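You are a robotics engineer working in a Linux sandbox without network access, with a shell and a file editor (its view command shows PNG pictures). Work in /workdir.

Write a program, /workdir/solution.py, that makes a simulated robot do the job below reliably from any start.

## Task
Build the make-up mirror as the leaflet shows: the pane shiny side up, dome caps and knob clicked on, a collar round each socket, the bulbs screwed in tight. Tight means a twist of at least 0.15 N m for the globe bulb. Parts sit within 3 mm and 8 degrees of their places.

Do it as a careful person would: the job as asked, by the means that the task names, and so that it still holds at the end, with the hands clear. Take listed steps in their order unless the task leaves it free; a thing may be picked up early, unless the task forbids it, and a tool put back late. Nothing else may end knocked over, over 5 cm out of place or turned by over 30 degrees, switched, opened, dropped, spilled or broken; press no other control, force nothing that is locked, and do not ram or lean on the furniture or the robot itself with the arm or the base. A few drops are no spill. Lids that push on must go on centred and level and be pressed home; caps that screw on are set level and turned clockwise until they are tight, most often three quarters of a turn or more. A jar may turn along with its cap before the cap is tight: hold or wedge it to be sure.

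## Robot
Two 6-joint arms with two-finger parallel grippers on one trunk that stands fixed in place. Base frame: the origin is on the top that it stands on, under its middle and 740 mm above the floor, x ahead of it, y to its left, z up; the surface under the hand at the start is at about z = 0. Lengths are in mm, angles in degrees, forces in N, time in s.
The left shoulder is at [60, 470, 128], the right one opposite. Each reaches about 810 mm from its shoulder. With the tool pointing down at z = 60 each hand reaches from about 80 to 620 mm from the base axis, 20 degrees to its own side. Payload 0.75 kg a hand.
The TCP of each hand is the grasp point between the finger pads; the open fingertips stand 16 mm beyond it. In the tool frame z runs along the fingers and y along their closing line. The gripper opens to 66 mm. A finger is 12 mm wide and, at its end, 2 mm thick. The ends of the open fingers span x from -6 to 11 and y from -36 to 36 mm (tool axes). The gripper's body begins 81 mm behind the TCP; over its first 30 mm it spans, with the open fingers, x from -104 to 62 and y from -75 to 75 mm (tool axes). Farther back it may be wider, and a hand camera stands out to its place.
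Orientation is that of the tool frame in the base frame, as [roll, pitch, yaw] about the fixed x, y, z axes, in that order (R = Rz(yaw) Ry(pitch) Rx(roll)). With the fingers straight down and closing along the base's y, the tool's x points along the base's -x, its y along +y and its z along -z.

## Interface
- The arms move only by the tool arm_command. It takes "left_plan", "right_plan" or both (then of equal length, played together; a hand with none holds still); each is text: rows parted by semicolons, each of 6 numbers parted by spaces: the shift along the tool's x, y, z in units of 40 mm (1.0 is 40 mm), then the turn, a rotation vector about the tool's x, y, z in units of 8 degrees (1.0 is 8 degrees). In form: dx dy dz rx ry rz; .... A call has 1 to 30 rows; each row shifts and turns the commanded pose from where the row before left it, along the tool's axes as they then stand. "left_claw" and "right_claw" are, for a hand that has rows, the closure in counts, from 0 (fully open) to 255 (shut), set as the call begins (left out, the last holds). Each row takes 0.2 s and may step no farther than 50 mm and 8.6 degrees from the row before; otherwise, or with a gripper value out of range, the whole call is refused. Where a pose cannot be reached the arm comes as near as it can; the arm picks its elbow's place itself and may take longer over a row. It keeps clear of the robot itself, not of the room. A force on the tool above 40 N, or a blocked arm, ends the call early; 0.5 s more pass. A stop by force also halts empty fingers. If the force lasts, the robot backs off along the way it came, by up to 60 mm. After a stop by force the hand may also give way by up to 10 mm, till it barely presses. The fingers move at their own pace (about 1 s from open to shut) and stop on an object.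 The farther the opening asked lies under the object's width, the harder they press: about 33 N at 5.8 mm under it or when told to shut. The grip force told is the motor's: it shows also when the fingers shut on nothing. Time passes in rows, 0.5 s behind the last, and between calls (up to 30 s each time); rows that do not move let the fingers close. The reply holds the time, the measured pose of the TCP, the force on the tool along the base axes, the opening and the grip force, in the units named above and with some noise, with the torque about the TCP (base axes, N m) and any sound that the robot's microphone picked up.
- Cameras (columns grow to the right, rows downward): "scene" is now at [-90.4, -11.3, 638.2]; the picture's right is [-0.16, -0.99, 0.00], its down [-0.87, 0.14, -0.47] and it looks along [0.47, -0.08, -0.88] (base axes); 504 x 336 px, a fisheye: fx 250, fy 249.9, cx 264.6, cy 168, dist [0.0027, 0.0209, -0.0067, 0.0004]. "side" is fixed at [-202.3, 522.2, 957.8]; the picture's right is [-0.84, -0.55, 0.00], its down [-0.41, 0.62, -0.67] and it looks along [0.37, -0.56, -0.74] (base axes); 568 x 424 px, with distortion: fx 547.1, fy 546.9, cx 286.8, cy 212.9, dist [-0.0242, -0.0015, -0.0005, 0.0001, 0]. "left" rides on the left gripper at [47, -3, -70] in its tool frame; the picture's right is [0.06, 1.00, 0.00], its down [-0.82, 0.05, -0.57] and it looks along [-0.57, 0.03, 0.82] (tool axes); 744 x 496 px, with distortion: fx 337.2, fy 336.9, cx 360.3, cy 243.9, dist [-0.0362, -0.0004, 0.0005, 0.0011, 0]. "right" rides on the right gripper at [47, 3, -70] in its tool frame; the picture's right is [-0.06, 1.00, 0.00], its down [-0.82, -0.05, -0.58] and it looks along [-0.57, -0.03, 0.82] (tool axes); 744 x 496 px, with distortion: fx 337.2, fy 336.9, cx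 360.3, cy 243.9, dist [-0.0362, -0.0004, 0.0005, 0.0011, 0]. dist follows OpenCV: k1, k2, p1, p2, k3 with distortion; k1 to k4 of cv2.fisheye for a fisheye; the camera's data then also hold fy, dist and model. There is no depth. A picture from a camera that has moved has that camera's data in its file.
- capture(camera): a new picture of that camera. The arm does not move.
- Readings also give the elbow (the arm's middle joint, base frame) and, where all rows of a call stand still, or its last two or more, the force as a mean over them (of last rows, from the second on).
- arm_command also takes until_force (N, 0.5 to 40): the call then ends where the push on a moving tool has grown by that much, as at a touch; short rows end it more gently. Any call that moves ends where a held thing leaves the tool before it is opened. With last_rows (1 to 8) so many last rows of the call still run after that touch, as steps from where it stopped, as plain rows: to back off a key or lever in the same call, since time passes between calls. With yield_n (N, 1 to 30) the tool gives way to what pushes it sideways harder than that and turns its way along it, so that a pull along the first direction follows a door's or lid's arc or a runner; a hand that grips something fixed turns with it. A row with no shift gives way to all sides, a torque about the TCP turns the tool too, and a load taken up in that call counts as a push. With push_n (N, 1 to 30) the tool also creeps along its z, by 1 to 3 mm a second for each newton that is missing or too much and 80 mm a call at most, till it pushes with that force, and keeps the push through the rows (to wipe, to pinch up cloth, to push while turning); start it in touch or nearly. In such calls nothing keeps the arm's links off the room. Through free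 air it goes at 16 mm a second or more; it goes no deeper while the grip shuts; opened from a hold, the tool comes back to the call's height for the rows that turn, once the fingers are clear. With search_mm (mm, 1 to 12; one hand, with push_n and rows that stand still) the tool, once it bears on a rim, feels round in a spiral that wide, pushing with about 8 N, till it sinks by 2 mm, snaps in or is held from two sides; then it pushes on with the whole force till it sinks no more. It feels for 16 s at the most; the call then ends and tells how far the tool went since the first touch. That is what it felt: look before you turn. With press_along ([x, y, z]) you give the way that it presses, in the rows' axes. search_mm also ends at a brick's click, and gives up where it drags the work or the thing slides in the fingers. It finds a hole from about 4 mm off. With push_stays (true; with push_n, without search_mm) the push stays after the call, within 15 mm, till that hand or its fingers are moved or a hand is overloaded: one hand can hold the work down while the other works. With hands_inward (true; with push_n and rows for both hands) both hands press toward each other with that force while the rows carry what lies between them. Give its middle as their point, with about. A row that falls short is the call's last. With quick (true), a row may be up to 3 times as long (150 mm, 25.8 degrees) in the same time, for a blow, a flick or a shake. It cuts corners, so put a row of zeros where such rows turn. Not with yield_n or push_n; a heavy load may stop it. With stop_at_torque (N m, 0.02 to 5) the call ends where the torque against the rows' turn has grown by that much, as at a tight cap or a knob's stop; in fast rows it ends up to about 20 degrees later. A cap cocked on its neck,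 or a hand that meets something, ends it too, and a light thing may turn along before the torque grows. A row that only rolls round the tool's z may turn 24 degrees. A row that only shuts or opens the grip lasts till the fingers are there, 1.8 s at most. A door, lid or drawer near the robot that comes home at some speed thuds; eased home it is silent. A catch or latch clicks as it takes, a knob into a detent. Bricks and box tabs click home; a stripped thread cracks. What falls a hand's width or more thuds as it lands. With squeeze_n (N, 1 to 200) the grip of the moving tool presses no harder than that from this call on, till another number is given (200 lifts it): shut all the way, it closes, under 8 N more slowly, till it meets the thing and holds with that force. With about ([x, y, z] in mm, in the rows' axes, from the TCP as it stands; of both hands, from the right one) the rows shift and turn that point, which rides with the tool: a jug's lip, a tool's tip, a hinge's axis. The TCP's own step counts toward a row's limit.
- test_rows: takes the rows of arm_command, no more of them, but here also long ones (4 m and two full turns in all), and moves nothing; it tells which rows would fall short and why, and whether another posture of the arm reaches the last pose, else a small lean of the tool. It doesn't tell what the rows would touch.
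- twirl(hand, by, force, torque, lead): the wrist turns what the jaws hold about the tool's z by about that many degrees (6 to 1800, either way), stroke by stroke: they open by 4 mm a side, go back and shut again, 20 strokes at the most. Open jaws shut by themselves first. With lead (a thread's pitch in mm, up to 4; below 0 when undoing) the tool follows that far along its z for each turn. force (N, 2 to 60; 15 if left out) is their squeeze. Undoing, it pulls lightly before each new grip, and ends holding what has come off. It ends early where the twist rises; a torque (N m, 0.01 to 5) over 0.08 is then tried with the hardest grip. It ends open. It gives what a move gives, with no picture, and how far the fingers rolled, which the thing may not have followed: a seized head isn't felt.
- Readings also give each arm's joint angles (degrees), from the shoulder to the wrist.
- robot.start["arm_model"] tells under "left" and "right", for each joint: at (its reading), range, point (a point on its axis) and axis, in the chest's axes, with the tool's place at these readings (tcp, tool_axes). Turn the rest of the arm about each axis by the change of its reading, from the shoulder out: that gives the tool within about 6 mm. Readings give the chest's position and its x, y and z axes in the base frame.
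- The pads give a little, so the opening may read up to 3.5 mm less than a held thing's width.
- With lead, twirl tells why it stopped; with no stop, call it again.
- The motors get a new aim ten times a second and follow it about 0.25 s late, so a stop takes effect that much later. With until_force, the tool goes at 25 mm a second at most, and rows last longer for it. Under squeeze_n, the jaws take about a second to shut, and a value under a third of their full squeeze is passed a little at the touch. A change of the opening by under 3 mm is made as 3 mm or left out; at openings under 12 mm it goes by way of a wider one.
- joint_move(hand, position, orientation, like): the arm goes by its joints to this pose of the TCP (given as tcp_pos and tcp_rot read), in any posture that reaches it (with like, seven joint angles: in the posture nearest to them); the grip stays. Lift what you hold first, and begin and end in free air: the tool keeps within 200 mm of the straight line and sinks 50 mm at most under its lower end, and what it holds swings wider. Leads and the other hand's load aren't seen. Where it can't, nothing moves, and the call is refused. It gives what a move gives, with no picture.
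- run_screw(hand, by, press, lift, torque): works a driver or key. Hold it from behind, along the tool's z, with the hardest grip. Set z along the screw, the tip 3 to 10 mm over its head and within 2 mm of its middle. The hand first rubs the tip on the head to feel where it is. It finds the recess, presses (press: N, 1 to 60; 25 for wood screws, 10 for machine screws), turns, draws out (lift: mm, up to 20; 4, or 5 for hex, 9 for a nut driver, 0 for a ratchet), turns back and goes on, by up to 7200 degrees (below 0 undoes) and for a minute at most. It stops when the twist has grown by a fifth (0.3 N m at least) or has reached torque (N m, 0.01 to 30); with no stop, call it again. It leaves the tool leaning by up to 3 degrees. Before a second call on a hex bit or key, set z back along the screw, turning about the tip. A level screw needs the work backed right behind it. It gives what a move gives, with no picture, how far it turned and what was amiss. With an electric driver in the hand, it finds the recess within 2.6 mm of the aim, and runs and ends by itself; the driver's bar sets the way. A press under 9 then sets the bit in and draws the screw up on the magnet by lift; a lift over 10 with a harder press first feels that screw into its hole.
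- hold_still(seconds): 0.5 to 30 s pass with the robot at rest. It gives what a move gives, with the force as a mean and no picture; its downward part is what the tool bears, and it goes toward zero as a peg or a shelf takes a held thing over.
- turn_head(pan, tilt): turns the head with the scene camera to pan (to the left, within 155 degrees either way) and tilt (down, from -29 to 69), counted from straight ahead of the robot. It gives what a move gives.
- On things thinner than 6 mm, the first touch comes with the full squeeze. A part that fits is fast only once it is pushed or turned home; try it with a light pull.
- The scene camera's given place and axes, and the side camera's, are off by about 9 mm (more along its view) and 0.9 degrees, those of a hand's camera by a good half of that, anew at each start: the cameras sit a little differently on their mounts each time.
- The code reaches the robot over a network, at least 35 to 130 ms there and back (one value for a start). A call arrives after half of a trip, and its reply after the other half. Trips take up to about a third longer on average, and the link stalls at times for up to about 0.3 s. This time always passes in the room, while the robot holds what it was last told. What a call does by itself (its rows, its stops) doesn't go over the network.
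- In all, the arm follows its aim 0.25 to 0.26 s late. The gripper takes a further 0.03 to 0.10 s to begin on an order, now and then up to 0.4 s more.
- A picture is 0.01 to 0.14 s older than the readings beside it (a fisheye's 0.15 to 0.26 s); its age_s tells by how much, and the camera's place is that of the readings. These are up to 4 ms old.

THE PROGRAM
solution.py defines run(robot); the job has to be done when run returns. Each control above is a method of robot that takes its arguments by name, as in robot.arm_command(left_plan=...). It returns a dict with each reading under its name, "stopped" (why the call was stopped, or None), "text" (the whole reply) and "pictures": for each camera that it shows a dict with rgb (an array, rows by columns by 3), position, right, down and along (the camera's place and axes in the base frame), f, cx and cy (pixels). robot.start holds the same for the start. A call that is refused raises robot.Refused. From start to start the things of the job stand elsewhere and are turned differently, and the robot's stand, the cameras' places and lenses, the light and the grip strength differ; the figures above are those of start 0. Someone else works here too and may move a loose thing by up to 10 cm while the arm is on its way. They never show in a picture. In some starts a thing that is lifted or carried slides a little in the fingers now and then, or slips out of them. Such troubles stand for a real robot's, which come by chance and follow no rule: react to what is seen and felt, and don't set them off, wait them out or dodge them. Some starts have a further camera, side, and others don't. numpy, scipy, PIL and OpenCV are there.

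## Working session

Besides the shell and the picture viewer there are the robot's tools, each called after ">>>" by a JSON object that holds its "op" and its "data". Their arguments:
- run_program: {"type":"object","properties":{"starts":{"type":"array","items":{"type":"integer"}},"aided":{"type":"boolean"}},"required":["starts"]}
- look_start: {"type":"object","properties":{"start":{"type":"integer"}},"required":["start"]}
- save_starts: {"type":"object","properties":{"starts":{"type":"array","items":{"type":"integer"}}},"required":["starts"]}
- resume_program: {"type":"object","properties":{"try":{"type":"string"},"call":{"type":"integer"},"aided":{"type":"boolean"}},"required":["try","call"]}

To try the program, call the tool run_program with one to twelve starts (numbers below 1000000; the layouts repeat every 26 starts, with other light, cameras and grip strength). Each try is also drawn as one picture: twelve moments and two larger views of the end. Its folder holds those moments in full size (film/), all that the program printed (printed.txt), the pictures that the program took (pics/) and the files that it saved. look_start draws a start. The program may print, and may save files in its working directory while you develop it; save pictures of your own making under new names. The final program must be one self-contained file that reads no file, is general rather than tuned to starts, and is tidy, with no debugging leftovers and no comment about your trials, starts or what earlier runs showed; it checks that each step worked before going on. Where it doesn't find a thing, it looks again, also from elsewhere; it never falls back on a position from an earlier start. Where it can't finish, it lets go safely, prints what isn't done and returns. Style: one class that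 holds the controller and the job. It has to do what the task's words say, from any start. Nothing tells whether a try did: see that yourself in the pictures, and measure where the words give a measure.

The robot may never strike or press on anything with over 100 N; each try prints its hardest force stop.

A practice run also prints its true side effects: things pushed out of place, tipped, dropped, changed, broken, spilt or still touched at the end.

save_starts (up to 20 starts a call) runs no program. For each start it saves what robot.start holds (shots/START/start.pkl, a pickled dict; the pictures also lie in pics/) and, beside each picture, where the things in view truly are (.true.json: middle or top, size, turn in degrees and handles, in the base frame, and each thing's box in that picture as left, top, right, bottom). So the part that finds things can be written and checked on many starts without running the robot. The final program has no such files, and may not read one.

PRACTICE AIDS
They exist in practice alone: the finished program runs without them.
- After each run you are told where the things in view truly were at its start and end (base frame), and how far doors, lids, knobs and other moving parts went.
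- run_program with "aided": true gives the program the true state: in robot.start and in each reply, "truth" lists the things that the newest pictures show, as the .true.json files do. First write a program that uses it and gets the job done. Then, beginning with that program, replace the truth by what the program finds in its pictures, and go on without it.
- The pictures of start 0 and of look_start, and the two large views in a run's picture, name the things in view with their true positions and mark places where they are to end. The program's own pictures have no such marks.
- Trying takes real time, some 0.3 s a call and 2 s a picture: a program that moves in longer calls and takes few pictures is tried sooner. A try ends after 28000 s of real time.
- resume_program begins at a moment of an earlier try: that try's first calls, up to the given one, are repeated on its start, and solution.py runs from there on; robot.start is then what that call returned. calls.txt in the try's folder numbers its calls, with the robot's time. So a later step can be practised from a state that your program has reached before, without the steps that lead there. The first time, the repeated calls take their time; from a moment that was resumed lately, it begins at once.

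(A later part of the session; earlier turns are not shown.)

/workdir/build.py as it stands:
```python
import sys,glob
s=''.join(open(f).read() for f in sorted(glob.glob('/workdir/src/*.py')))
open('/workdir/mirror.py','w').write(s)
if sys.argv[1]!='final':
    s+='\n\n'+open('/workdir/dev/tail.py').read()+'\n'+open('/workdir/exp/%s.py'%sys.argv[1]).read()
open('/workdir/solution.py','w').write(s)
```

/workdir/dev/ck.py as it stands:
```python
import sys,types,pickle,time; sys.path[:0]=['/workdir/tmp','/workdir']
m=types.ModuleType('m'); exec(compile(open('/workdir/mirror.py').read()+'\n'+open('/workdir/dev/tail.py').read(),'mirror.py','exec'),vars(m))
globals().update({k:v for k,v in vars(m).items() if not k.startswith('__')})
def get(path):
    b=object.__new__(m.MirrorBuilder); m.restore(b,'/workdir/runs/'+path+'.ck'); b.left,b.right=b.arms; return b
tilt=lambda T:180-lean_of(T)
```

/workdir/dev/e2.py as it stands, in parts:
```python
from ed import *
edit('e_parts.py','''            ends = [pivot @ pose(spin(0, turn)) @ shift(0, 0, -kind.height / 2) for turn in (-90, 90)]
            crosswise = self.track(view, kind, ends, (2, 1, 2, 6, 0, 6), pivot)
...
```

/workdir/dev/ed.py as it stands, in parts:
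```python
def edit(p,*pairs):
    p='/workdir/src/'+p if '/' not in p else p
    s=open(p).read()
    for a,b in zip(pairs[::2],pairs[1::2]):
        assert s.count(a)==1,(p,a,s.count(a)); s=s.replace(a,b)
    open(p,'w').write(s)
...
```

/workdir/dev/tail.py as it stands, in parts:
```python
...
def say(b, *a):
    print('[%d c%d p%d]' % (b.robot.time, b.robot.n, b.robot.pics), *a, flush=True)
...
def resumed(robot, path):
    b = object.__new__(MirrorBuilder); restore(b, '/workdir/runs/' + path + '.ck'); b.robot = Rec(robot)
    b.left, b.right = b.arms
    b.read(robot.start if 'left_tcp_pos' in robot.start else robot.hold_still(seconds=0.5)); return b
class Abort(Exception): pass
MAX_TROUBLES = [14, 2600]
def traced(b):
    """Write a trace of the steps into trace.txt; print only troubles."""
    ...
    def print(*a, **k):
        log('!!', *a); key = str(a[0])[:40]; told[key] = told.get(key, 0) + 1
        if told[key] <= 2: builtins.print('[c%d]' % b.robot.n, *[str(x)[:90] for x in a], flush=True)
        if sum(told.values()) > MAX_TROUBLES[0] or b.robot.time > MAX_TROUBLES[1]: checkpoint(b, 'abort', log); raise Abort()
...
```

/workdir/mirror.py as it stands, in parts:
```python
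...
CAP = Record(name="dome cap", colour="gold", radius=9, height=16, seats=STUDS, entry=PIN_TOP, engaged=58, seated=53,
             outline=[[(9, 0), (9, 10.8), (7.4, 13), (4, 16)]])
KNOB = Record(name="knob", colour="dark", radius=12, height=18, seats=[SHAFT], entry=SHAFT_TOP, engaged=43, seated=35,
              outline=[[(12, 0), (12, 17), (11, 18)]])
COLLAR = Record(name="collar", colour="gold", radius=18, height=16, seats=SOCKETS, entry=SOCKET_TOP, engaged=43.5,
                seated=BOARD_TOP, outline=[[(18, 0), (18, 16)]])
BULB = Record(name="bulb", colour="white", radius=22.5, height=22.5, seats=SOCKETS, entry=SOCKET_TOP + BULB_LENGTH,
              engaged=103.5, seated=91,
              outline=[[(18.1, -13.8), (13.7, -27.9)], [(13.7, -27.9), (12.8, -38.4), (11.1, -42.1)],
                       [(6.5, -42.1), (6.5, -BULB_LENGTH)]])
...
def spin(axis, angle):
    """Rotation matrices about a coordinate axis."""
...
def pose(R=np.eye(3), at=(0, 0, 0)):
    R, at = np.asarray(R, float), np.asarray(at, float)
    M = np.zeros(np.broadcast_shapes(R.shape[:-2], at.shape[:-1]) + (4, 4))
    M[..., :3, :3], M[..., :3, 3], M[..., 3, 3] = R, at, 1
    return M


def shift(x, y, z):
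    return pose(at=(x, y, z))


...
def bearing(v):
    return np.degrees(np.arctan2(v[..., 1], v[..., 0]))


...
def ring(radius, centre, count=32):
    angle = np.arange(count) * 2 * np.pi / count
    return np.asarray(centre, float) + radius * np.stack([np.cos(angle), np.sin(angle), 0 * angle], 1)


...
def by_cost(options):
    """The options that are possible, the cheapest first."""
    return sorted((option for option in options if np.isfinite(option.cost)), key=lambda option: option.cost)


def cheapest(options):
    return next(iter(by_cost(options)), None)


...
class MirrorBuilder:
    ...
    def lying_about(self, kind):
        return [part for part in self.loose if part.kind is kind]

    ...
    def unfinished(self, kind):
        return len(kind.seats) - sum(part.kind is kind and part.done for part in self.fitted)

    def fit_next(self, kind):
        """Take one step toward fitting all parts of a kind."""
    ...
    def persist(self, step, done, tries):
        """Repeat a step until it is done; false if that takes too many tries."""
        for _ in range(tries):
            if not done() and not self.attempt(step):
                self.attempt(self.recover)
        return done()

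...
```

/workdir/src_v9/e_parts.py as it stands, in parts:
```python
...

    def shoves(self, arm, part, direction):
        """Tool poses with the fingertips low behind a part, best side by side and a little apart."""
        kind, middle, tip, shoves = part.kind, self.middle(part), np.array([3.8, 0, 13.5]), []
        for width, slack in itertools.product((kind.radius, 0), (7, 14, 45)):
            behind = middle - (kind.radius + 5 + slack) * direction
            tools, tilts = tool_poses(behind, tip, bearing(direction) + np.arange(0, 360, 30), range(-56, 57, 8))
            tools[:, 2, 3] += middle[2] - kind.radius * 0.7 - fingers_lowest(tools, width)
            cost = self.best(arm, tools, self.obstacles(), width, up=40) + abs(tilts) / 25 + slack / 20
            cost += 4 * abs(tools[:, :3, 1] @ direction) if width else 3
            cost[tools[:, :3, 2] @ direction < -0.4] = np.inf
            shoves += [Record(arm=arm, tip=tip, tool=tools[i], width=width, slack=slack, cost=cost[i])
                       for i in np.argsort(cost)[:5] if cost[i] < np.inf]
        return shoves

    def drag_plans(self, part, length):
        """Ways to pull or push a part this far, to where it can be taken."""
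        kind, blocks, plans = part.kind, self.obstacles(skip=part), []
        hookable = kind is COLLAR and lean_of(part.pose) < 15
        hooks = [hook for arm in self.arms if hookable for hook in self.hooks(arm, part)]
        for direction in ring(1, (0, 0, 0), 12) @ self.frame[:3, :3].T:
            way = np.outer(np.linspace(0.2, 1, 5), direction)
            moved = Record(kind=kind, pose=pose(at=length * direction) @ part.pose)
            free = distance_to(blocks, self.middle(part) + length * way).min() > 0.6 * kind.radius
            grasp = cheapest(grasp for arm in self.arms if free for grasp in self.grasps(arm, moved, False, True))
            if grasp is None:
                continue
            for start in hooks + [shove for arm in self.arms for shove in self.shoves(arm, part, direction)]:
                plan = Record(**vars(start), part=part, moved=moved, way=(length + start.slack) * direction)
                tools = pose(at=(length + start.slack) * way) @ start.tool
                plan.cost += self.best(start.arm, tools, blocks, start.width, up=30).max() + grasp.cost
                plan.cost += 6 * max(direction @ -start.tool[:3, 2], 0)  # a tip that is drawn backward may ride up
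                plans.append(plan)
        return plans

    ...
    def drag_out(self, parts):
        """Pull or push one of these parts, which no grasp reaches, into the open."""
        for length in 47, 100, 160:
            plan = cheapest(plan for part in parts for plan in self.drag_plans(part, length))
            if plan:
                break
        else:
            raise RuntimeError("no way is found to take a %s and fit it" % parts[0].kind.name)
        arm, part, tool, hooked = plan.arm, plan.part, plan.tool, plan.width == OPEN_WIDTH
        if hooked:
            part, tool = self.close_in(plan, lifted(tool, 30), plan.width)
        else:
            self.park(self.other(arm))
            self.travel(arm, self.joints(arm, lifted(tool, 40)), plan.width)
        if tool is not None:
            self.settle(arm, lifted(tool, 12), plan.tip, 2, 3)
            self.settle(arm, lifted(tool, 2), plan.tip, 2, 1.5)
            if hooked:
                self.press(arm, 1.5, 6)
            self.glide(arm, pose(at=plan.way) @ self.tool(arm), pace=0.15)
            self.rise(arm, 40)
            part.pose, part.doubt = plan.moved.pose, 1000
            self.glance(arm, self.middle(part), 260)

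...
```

View /workdir/tmp/a.png

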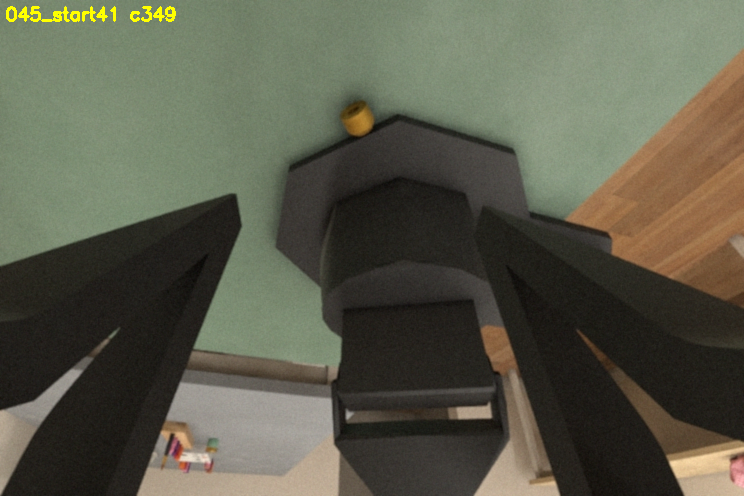

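```bash
cd /workdir/dev; export OMP_NUM_THREADS=1; python - <<'E'
from ed import *
edit('e_parts.py',
'''    def shoves(self, arm, part, direction):
        """Tool poses with the fingertips low behind a part, best side by side and a little apart."""
''','''    def shoves(self, arm, part, direction, aside):
        """Tool poses with the fingertips low behind a part, best side by side and a little apart.

        aside: how far to the left of its middle they push, as a share of its radius.
        """
''',
'''            behind = middle - (kind.radius + 5 + slack) * direction
''','''            behind = middle + spin(2, bearing(direction)) @ (-kind.radius - 5 - slack, aside * kind.radius, 0)
''',
'''    def drag_plans(self, part, length):''','''    def drag_plans(self, part, length, aside):''',
'''        for direction in ring(1, (0, 0, 0), 12) @ self.frame[:3, :3].T:''','''        for direction in ring(1, (0, 0, 0), 36 if aside else 12) @ self.frame[:3, :3].T:''',
'''self.shoves(arm, part, direction)]:''','''self.shoves(arm, part, direction, aside)]:''',
'''        for length in 47, 100, 160:
            plan = cheapest(plan for part in parts for plan in self.drag_plans(part, length))''',
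'''        for length, aside in (47, 0), (100, 0), (160, 0), (80, 0.7), (80, -0.7):
            plan = cheapest(plan for part in parts for plan in self.drag_plans(part, length, aside))''')
E
cd ..; python build.py res; cd dev; cat > base2.py <<'E'
from ck import *
b=get('045_start41/c349')
p=b.lying_about(CAP)[0]
for length,aside in (47,0),(80,.7),(80,-.7),(80,1),(80,-1):
    t=time.time(); ps=by_cost(b.drag_plans(p,length,aside))
    print(length,aside,len(ps),'%.1fs'%(time.time()-t),[(x.arm.name,round(x.cost,1),x.width,x.slack,round(bearing(x.way)),round(tilt(x.tool))) for x in ps[:4]])
E
python base2.py
```

```text
47 0 0 0.4s []
80 0.7 23 1.3s [('left', np.float64(11.6), 0, 7, -141, 40), ('left', np.float64(11.6), 0, 14, -141, 40), ('left', np.float64(12.8), 9, 14, -141, 40), ('left', np.float64(12.9), 0, 14, -141, 40)]
80 -0.7 22 1.3s [('left', np.float64(10.3), 0, 14, 29, 40), ('left', np.float64(10.3), 0, 7, 29, 40), ('left', np.float64(10.4), 0, 14, 39, 40), ('left', np.float64(10.4), 0, 7, 39, 40)]
80 1 30 1.3s [('left', np.float64(11.1), 0, 7, -131, 40), ('left', np.float64(11.2), 0, 7, -141, 40), ('left', np.float64(11.4), 0, 14, -131, 40), ('left', np.float64(11.5), 0, 14, -141, 40)]
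80 -1 31 1.3s [('left', np.float64(9.9), 0, 7, 29, 40), ('left', np.float64(10.0), 0, 7, 39, 40), ('left', np.float64(10.1), 0, 14, 29, 40), ('left', np.float64(10.2), 0, 14, 39, 40)]
```

```bash
cd /workdir; cat > exp/res.py <<'E'
def run(robot):
    b = resumed(robot, '045_start41/c349'); traced(b); MAX_TROUBLES[0] = 6
    try:
        b.persist(lambda: b.fit_next(CAP), lambda: not b.unfinished(CAP), 14); say(b, b.unfinished(CAP))
    except Abort: pass
    except Exception: traceback.print_exc()
E
python build.py res; cd dev; export OMP_NUM_THREADS=1; cat > base3.py <<'E'
from ck import *
b=get('045_start41/c349')
b.loose=[]
for kind,lean in (CAP,0),(CAP,90),(KNOB,0),(KNOB,90),(COLLAR,0),(COLLAR,90),(BULB,74):
  row=[]
  for ang in -150,-120,-90,-60,-30,0,30,60:
    r=107+kind.radius
    at=b.left.base[:3,3]*(1,1,0)+r*spin(2,ang)[:,0]
    R=spin(2,ang+90)@spin(1,lean)
    M=pose(R,at+(0,0,kind.radius if lean else 0))
    if lean and kind is not BULB: M=M@shift(0,0,-kind.height/2)
    p=Record(kind=kind,pose=M,doubt=100); b.loose=[p]
    plan=b.plan(kind); res='g' if plan else None
    if not plan:
        for i,(length,aside) in enumerate(((47, 0), (100, 0), (160, 0), (80, 0.7), (80, -0.7))):
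            if cheapest(b.drag_plans(p,length,aside)): res='d%d'%i; break
    row.append('%d:%s'%(ang,res))
  print(kind.name,lean,row,flush=True)
E
(python base3.py > ../tmp/base3.txt 2>&1 &)
```

```text
(no output)
```

>>> {"op": "resume_program", "data": {"try": "045_start41", "call": 349}}

```text
start 41: the program ran to its end; ended at 759 s after 49 calls; force stops 0; side effects: none; picture: runs/047_start41/film.png
truly, at the start (base frame, mm): mirror frame middle [292.0, 30.0, 31.0], turned 178.0 degrees; mirror pane middle [431.0, 407.0, 33.0], turned -67.0 degrees; socket collar middle [290.0, -316.0, 8.0], turned -72.0 degrees; socket collar middle [652.0, -247.0, 8.0], turned -86.0 degrees; socket collar middle [147.0, -327.0, 8.0], turned -170.0 degrees; socket collar middle [242.0, -180.0, 8.0], turned 169.0 degrees; socket collar middle [323.0, -169.0, 8.0], turned 111.0 degrees; socket collar middle [558.0, -324.0, 8.0], turned 119.0 degrees; dome cap middle [144.0, 358.0, 8.0], turned -100.0 degrees; dome cap middle [457.0, 225.0, 8.0], turned -50.0 degrees; dome cap middle [153.0, 277.0, 8.0], turned 2.0 degrees; dome cap middle [313.0, 236.0, 8.0], turned -167.0 degrees; dimmer knob middle [75.0, 149.0, 9.0], turned -95.0 degrees; globe bulb middle [138.0, -173.0, 18.0], turned 23.0 degrees; globe bulb middle [393.0, -270.0, 48.0], turned -90.0 degrees; globe bulb middle [288.0, -469.0, 18.0], turned -52.0 degrees
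truly, at the end (base frame, mm): mirror frame middle [292.0, 30.0, 31.0], turned 178.0 degrees; mirror pane middle [291.0, 12.0, 51.0], turned 178.0 degrees; socket collar middle [290.0, -316.0, 8.0], turned -72.0 degrees; socket collar middle [652.0, -247.0, 8.0], turned -86.0 degrees; socket collar middle [147.0, -327.0, 8.0], turned -170.0 degrees; socket collar middle [242.0, -180.0, 8.0], turned 169.0 degrees; socket collar middle [323.0, -169.0, 8.0], turned 111.0 degrees; socket collar middle [558.0, -324.0, 8.0], turned 119.0 degrees; dome cap middle [223.0, -57.0, 61.0], turned 133.0 degrees; dome cap middle [227.0, 85.0, 61.0], turned 2.0 degrees; dome cap middle [354.0, -62.0, 61.0], turned -116.0 degrees; dimmer knob middle [75.0, 149.0, 9.0], turned -95.0 degrees; globe bulb middle [138.0, -173.0, 18.0], turned 23.0 degrees; globe bulb middle [393.0, -270.0, 48.0], turned -90.0 degrees; globe bulb middle [288.0, -469.0, 18.0], turned -52.0 degrees; globe bulb middle [548.0, -257.0, 18.0], turned 87.0 degrees
[c49] [758 c49 p9] 0
```

```bash
cd /workdir; cut -c1-170 runs/047_start41/trace.txt; cat tmp/base3.txt
```

```text
[659 c0] checkpoint step0
[660 c2] glance 220 bulb(395,-265,66|2) bulb(379,-460,24|71) bulb(284,-452,24|70) bulb(122,-179,23|75) bulb(470,-338,66|1) bulb(566,-249,23|100) coll(149,-327,-0) coll(24
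[660 c2] plan none
[662 c4] glance 220 bulb(395,-265,66|2) bulb(379,-460,24|71) bulb(284,-452,24|70) bulb(122,-179,23|75) bulb(470,-338,66|1) bulb(566,-249,23|100) coll(149,-327,-0) coll(24
[662 c4] plan none
[673 c6] settle [-0.47  0.26  0.44]
[675 c7] settle [-0.46  0.36  0.48]
[683 c11] glance 260 bulb(395,-265,66|2) bulb(379,-460,24|71) bulb(284,-452,24|70) bulb(122,-179,23|75) bulb(470,-338,66|1) bulb(566,-249,23|100) coll(149,-327,-0) coll(2
[683 c11] drag_out bulb(395,-265,66|2) bulb(379,-460,24|71) bulb(284,-452,24|70) bulb(122,-179,23|75) bulb(470,-338,66|1) bulb(566,-249,23|100) coll(149,-327,-0) coll(242
[689 c13] glance 220 bulb(395,-265,66|2) bulb(379,-460,24|71) bulb(284,-452,24|70) bulb(122,-179,23|75) bulb(470,-338,66|1) bulb(566,-249,23|100) coll(149,-327,-0) coll(2
[689 c13] plan dome cap left at [ 53. 330.   9.] lean 90 tilt 40 cost 16.4 relay [470. 300.   9.]
[699 c16] settle [0.76 0.39 0.29]
[703 c18] settle [-0.54  0.06  0.07]
[706 c20] pick True w 16.8
[710 c22] track n 32 share 0.91 z 48.3 lean 86.3
[710 c22] measure_grip [-5.11  0.15  5.44] [ 0.81 -0.01  0.59]
[714 c24] settle [0.63 0.6  1.19]
[715 c25] press 1.5  [117.49 215.26  16.49] F [-3.72  0.78  1.47] w 16.4 
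[718 c28] plan dome cap left at [472. 302.   9.] lean 90 tilt 48 cost 5.0 
[723 c30] track n 56 share 0.89 z 9.2 lean 90.1
[725 c31] settle [-0.45  1.64 -0.29]
[730 c34] settle [ 1.14 -0.28  0.89]
[734 c36] pick True w 16.4
[738 c38] track n 30 share 0.73 z 82.0 lean 4.0
[738 c38] track n 25 share 0.58 z 93.2 lean 91.0
[738 c38] measure_grip [-2.19  0.32 20.78] [ 0.61  0.01 -0.79]
[738 c38] measure_frame [287.6   33.35  -0.15] 179.19
[746 c42] settle [ 0.27  0.   -0.29]
[749 c44] press 3  [-0.76 -1.51 58.22] F [-0.57  1.75  6.31] w 16.4 
[752 c45] press 4  [-0.87 -0.89 51.9 ] F [-2.64  5.56  6.63] w 16.4 
[755 c47] click True [-0.5  -0.35 50.27]
[758 c49] insert DONE seat 3
[758 c49] !! [758 c49 p9] 0
dome cap 0 ['-150:None', '-120:None', '-90:d4', '-60:g', '-30:d0', '0:d0', '30:d0', '60:d0']
dome cap 90 ['-150:None', '-120:None', '-90:d4', '-60:g', '-30:g', '0:g', '30:d0', '60:g']
knob 0 ['-150:None', '-120:None', '-90:None', '-60:g', '-30:g', '0:g', '30:g', '60:g']
knob 90 ['-150:None', '-120:None', '-90:None', '-60:g', '-30:g', '0:g', '30:g', '60:g']
collar 0 ['-150:None', '-120:None', '-90:g', '-60:g', '-30:g', '0:g', '30:g', '60:g']
collar 90 ['-150:None', '-120:None', '-90:g', '-60:g', '-30:g', '0:g', '30:g', '60:g']
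bulb 74 ['-150:None', '-120:None', '-90:d3', '-60:d0', '-30:d0', '0:d0', '30:d0', '60:d0']
```

View /workdir/runs/047_start41/film.png

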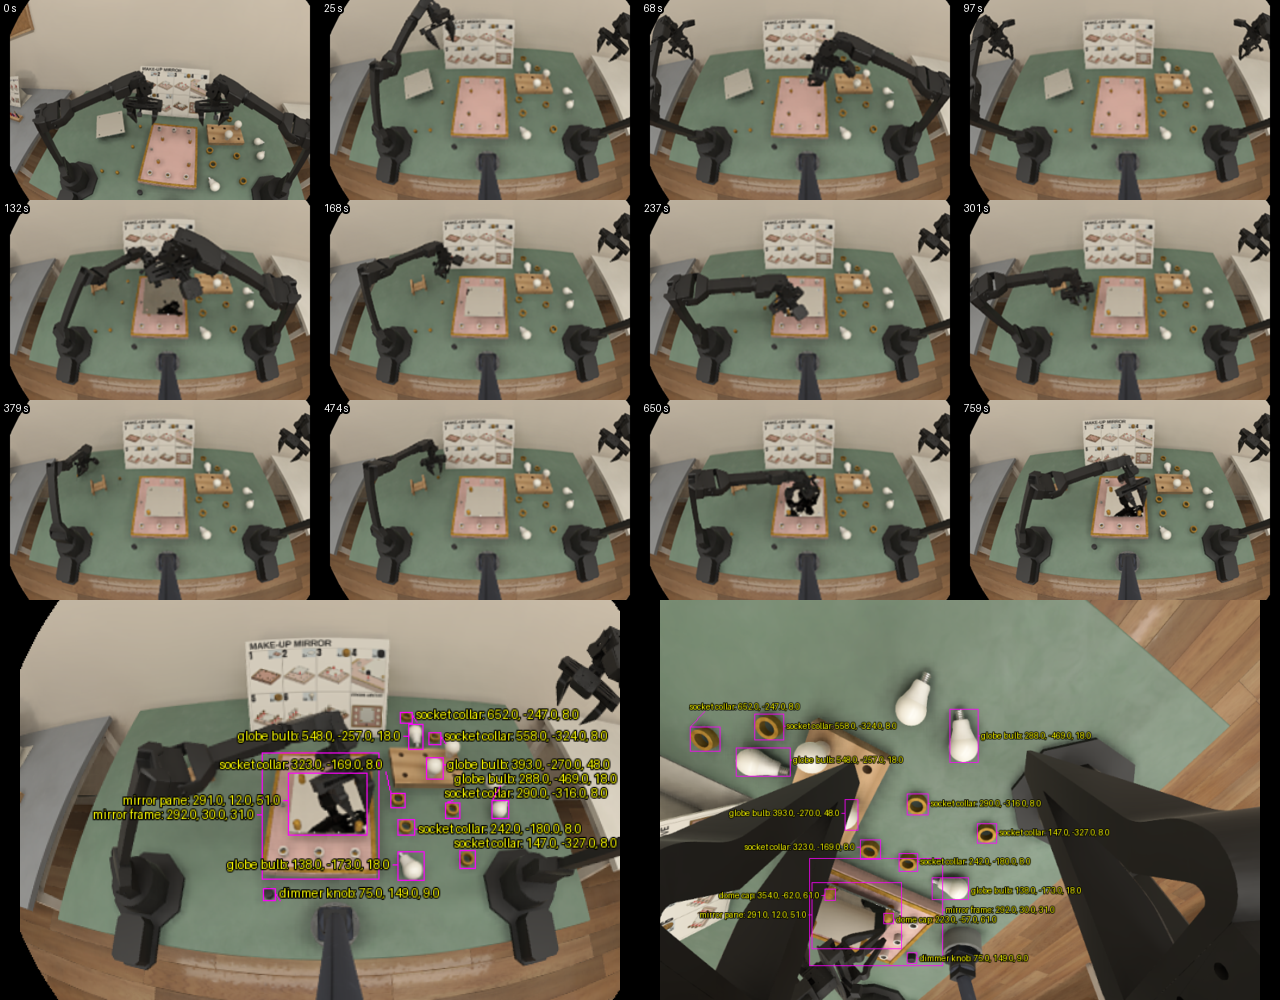

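```bash
cd /workdir/dev; export OMP_NUM_THREADS=1; python - <<'E'
from ed import *
edit('e_parts.py',
'''        aside: how far to the left of its middle they push, as a share of its radius.
''','''        aside: how far to either side of its middle they push, as a share of its radius.
''',
'''        for width, slack in itertools.product((kind.radius, 0), (7, 14, 45)):
            behind = middle + spin(2, bearing(direction)) @ (-kind.radius - 5 - slack, aside * kind.radius, 0)
''','''        for width, slack, side in itertools.product((kind.radius, 0), (7, 14, 45), {aside, -aside}):
            behind = middle + spin(2, bearing(direction)) @ (-kind.radius - 5 - slack, side * kind.radius, 0)
''',
'''(47, 0), (100, 0), (160, 0), (80, 0.7), (80, -0.7):''','''(47, 0), (100, 0), (160, 0), (80, 0.7):''')
E
cd ..; python build.py res; cd dev; sed -i 's/(80,.7),(80,-.7),(80,1),(80,-1)/(80,.7)/' base2.py; python base2.py; diff -r ../src ../src_v9; grep -n "def middle" -A6 ../src/*.py
```

```text
47 0 0 0.5s []
80 0.7 45 2.5s [('left', np.float64(10.3), 0, 14, 29, 40), ('left', np.float64(10.3), 0, 7, 29, 40), ('left', np.float64(10.4), 0, 14, 39, 40), ('left', np.float64(10.4), 0, 7, 39, 40)]
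diff -r ../src/e_parts.py ../src_v9/e_parts.py
207,211c207,208
<     def shoves(self, arm, part, direction, aside):
<         """Tool poses with the fingertips low behind a part, best side by side and a little apart.
< 
<         aside: how far to either side of its middle they push, as a share of its radius.
<         """
---
>     def shoves(self, arm, part, direction):
>         """Tool poses with the fingertips low behind a part, best side by side and a little apart."""
213,214c210,211
<         for width, slack, side in itertools.product((kind.radius, 0), (7, 14, 45), {aside, -aside}):
<             behind = middle + spin(2, bearing(direction)) @ (-kind.radius - 5 - slack, side * kind.radius, 0)
---
>         for width, slack in itertools.product((kind.radius, 0), (7, 14, 45)):
>             behind = middle - (kind.radius + 5 + slack) * direction
224c221
<     def drag_plans(self, part, length, aside):
---
>     def drag_plans(self, part, length):
229c226
<         for direction in ring(1, (0, 0, 0), 36 if aside else 12) @ self.frame[:3, :3].T:
---
>         for direction in ring(1, (0, 0, 0), 12) @ self.frame[:3, :3].T:
236c233
<             for start in hooks + [shove for arm in self.arms for shove in self.shoves(arm, part, direction, aside)]:
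---
>             for start in hooks + [shove for arm in self.arms for shove in self.shoves(arm, part, direction)]:
289,290c286,287
<         for length, aside in (47, 0), (100, 0), (160, 0), (80, 0.7):
<             plan = cheapest(plan for part in parts for plan in self.drag_plans(part, length, aside))
---
>         for length in 47, 100, 160:
>             plan = cheapest(plan for part in parts for plan in self.drag_plans(part, length))
../src/d_seeing.py:271:    def middle(part):
../src/d_seeing.py-272-        return centre(part.kind, part.pose)
../src/d_seeing.py-273-
../src/d_seeing.py-274-    @staticmethod
../src/d_seeing.py-275-    def range_of(view, M):
../src/d_seeing.py-276-        return norm(M[:3, 3] - view.pose[:3, 3])
../src/d_seeing.py-277-
```

>>> {"op": "resume_program", "data": {"try": "045_start41", "call": 349}}

```text
start 41: the program ran to its end; ended at 748 s after 48 calls; force stops 0; side effects: none; picture: runs/048_start41/film.png
truly, at the start (base frame, mm): mirror frame middle [292.0, 30.0, 31.0], turned 178.0 degrees; mirror pane middle [431.0, 407.0, 33.0], turned -67.0 degrees; socket collar middle [290.0, -316.0, 8.0], turned -72.0 degrees; socket collar middle [652.0, -247.0, 8.0], turned -86.0 degrees; socket collar middle [147.0, -327.0, 8.0], turned -170.0 degrees; socket collar middle [242.0, -180.0, 8.0], turned 169.0 degrees; socket collar middle [323.0, -169.0, 8.0], turned 111.0 degrees; socket collar middle [558.0, -324.0, 8.0], turned 119.0 degrees; dome cap middle [144.0, 358.0, 8.0], turned -100.0 degrees; dome cap middle [457.0, 225.0, 8.0], turned -50.0 degrees; dome cap middle [153.0, 277.0, 8.0], turned 2.0 degrees; dome cap middle [313.0, 236.0, 8.0], turned -167.0 degrees; dimmer knob middle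 [75.0, 149.0, 9.0], turned -95.0 degrees; globe bulb middle [138.0, -173.0, 18.0], turned 23.0 degrees; globe bulb middle [393.0, -270.0, 48.0], turned -90.0 degrees; globe bulb middle [288.0, -469.0, 18.0], turned -52.0 degrees
truly, at the end (base frame, mm): mirror frame middle [292.0, 30.0, 31.0], turned 178.0 degrees; mirror pane middle [291.0, 13.0, 51.0], turned 178.0 degrees; socket collar middle [290.0, -316.0, 8.0], turned -72.0 degrees; socket collar middle [652.0, -247.0, 8.0], turned -86.0 degrees; socket collar middle [147.0, -327.0, 8.0], turned -170.0 degrees; socket collar middle [242.0, -180.0, 8.0], turned 169.0 degrees; socket collar middle [323.0, -169.0, 8.0], turned 111.0 degrees; socket collar middle [558.0, -324.0, 8.0], turned 119.0 degrees; dome cap middle [223.0, -57.0, 61.0], turned -140.0 degrees; dome cap middle [359.0, 80.0, 61.0], turned -117.0 degrees; dome cap middle [227.0, 85.0, 61.0], turned 2.0 degrees; dome cap middle [354.0, -62.0, 61.0], turned -116.0 degrees; dimmer knob middle [75.0, 149.0, 9.0], turned -95.0 degrees; globe bulb middle [138.0, -173.0, 18.0], turned 23.0 degrees; globe bulb middle [393.0, -270.0, 48.0], turned -90.0 degrees; globe bulb middle [288.0, -469.0, 18.0], turned -52.0 degrees
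[c48] [747 c48 p9] 0
```

```bash
cd /workdir; cp -r src src_v10; python build.py final; awk 'length>120' solution.py | wc -l; wc -l solution.py; grep -n "open(\|pickle\|truth\|import \|traced\|print(" solution.py; cp solution.py tmp/final_v10.py
```

```text
0
2493 solution.py
7:import itertools
8:from functools import partial
9:from types import SimpleNamespace as Record
11:import cv2
12:import numpy as np
13:from numpy.linalg import inv, norm
1191:                print(trouble)
1450:            print(trouble)
2467:            print(trouble)
2489:        print("Not fitted: " + ", ".join(left) if left else "The mirror is built.")
```

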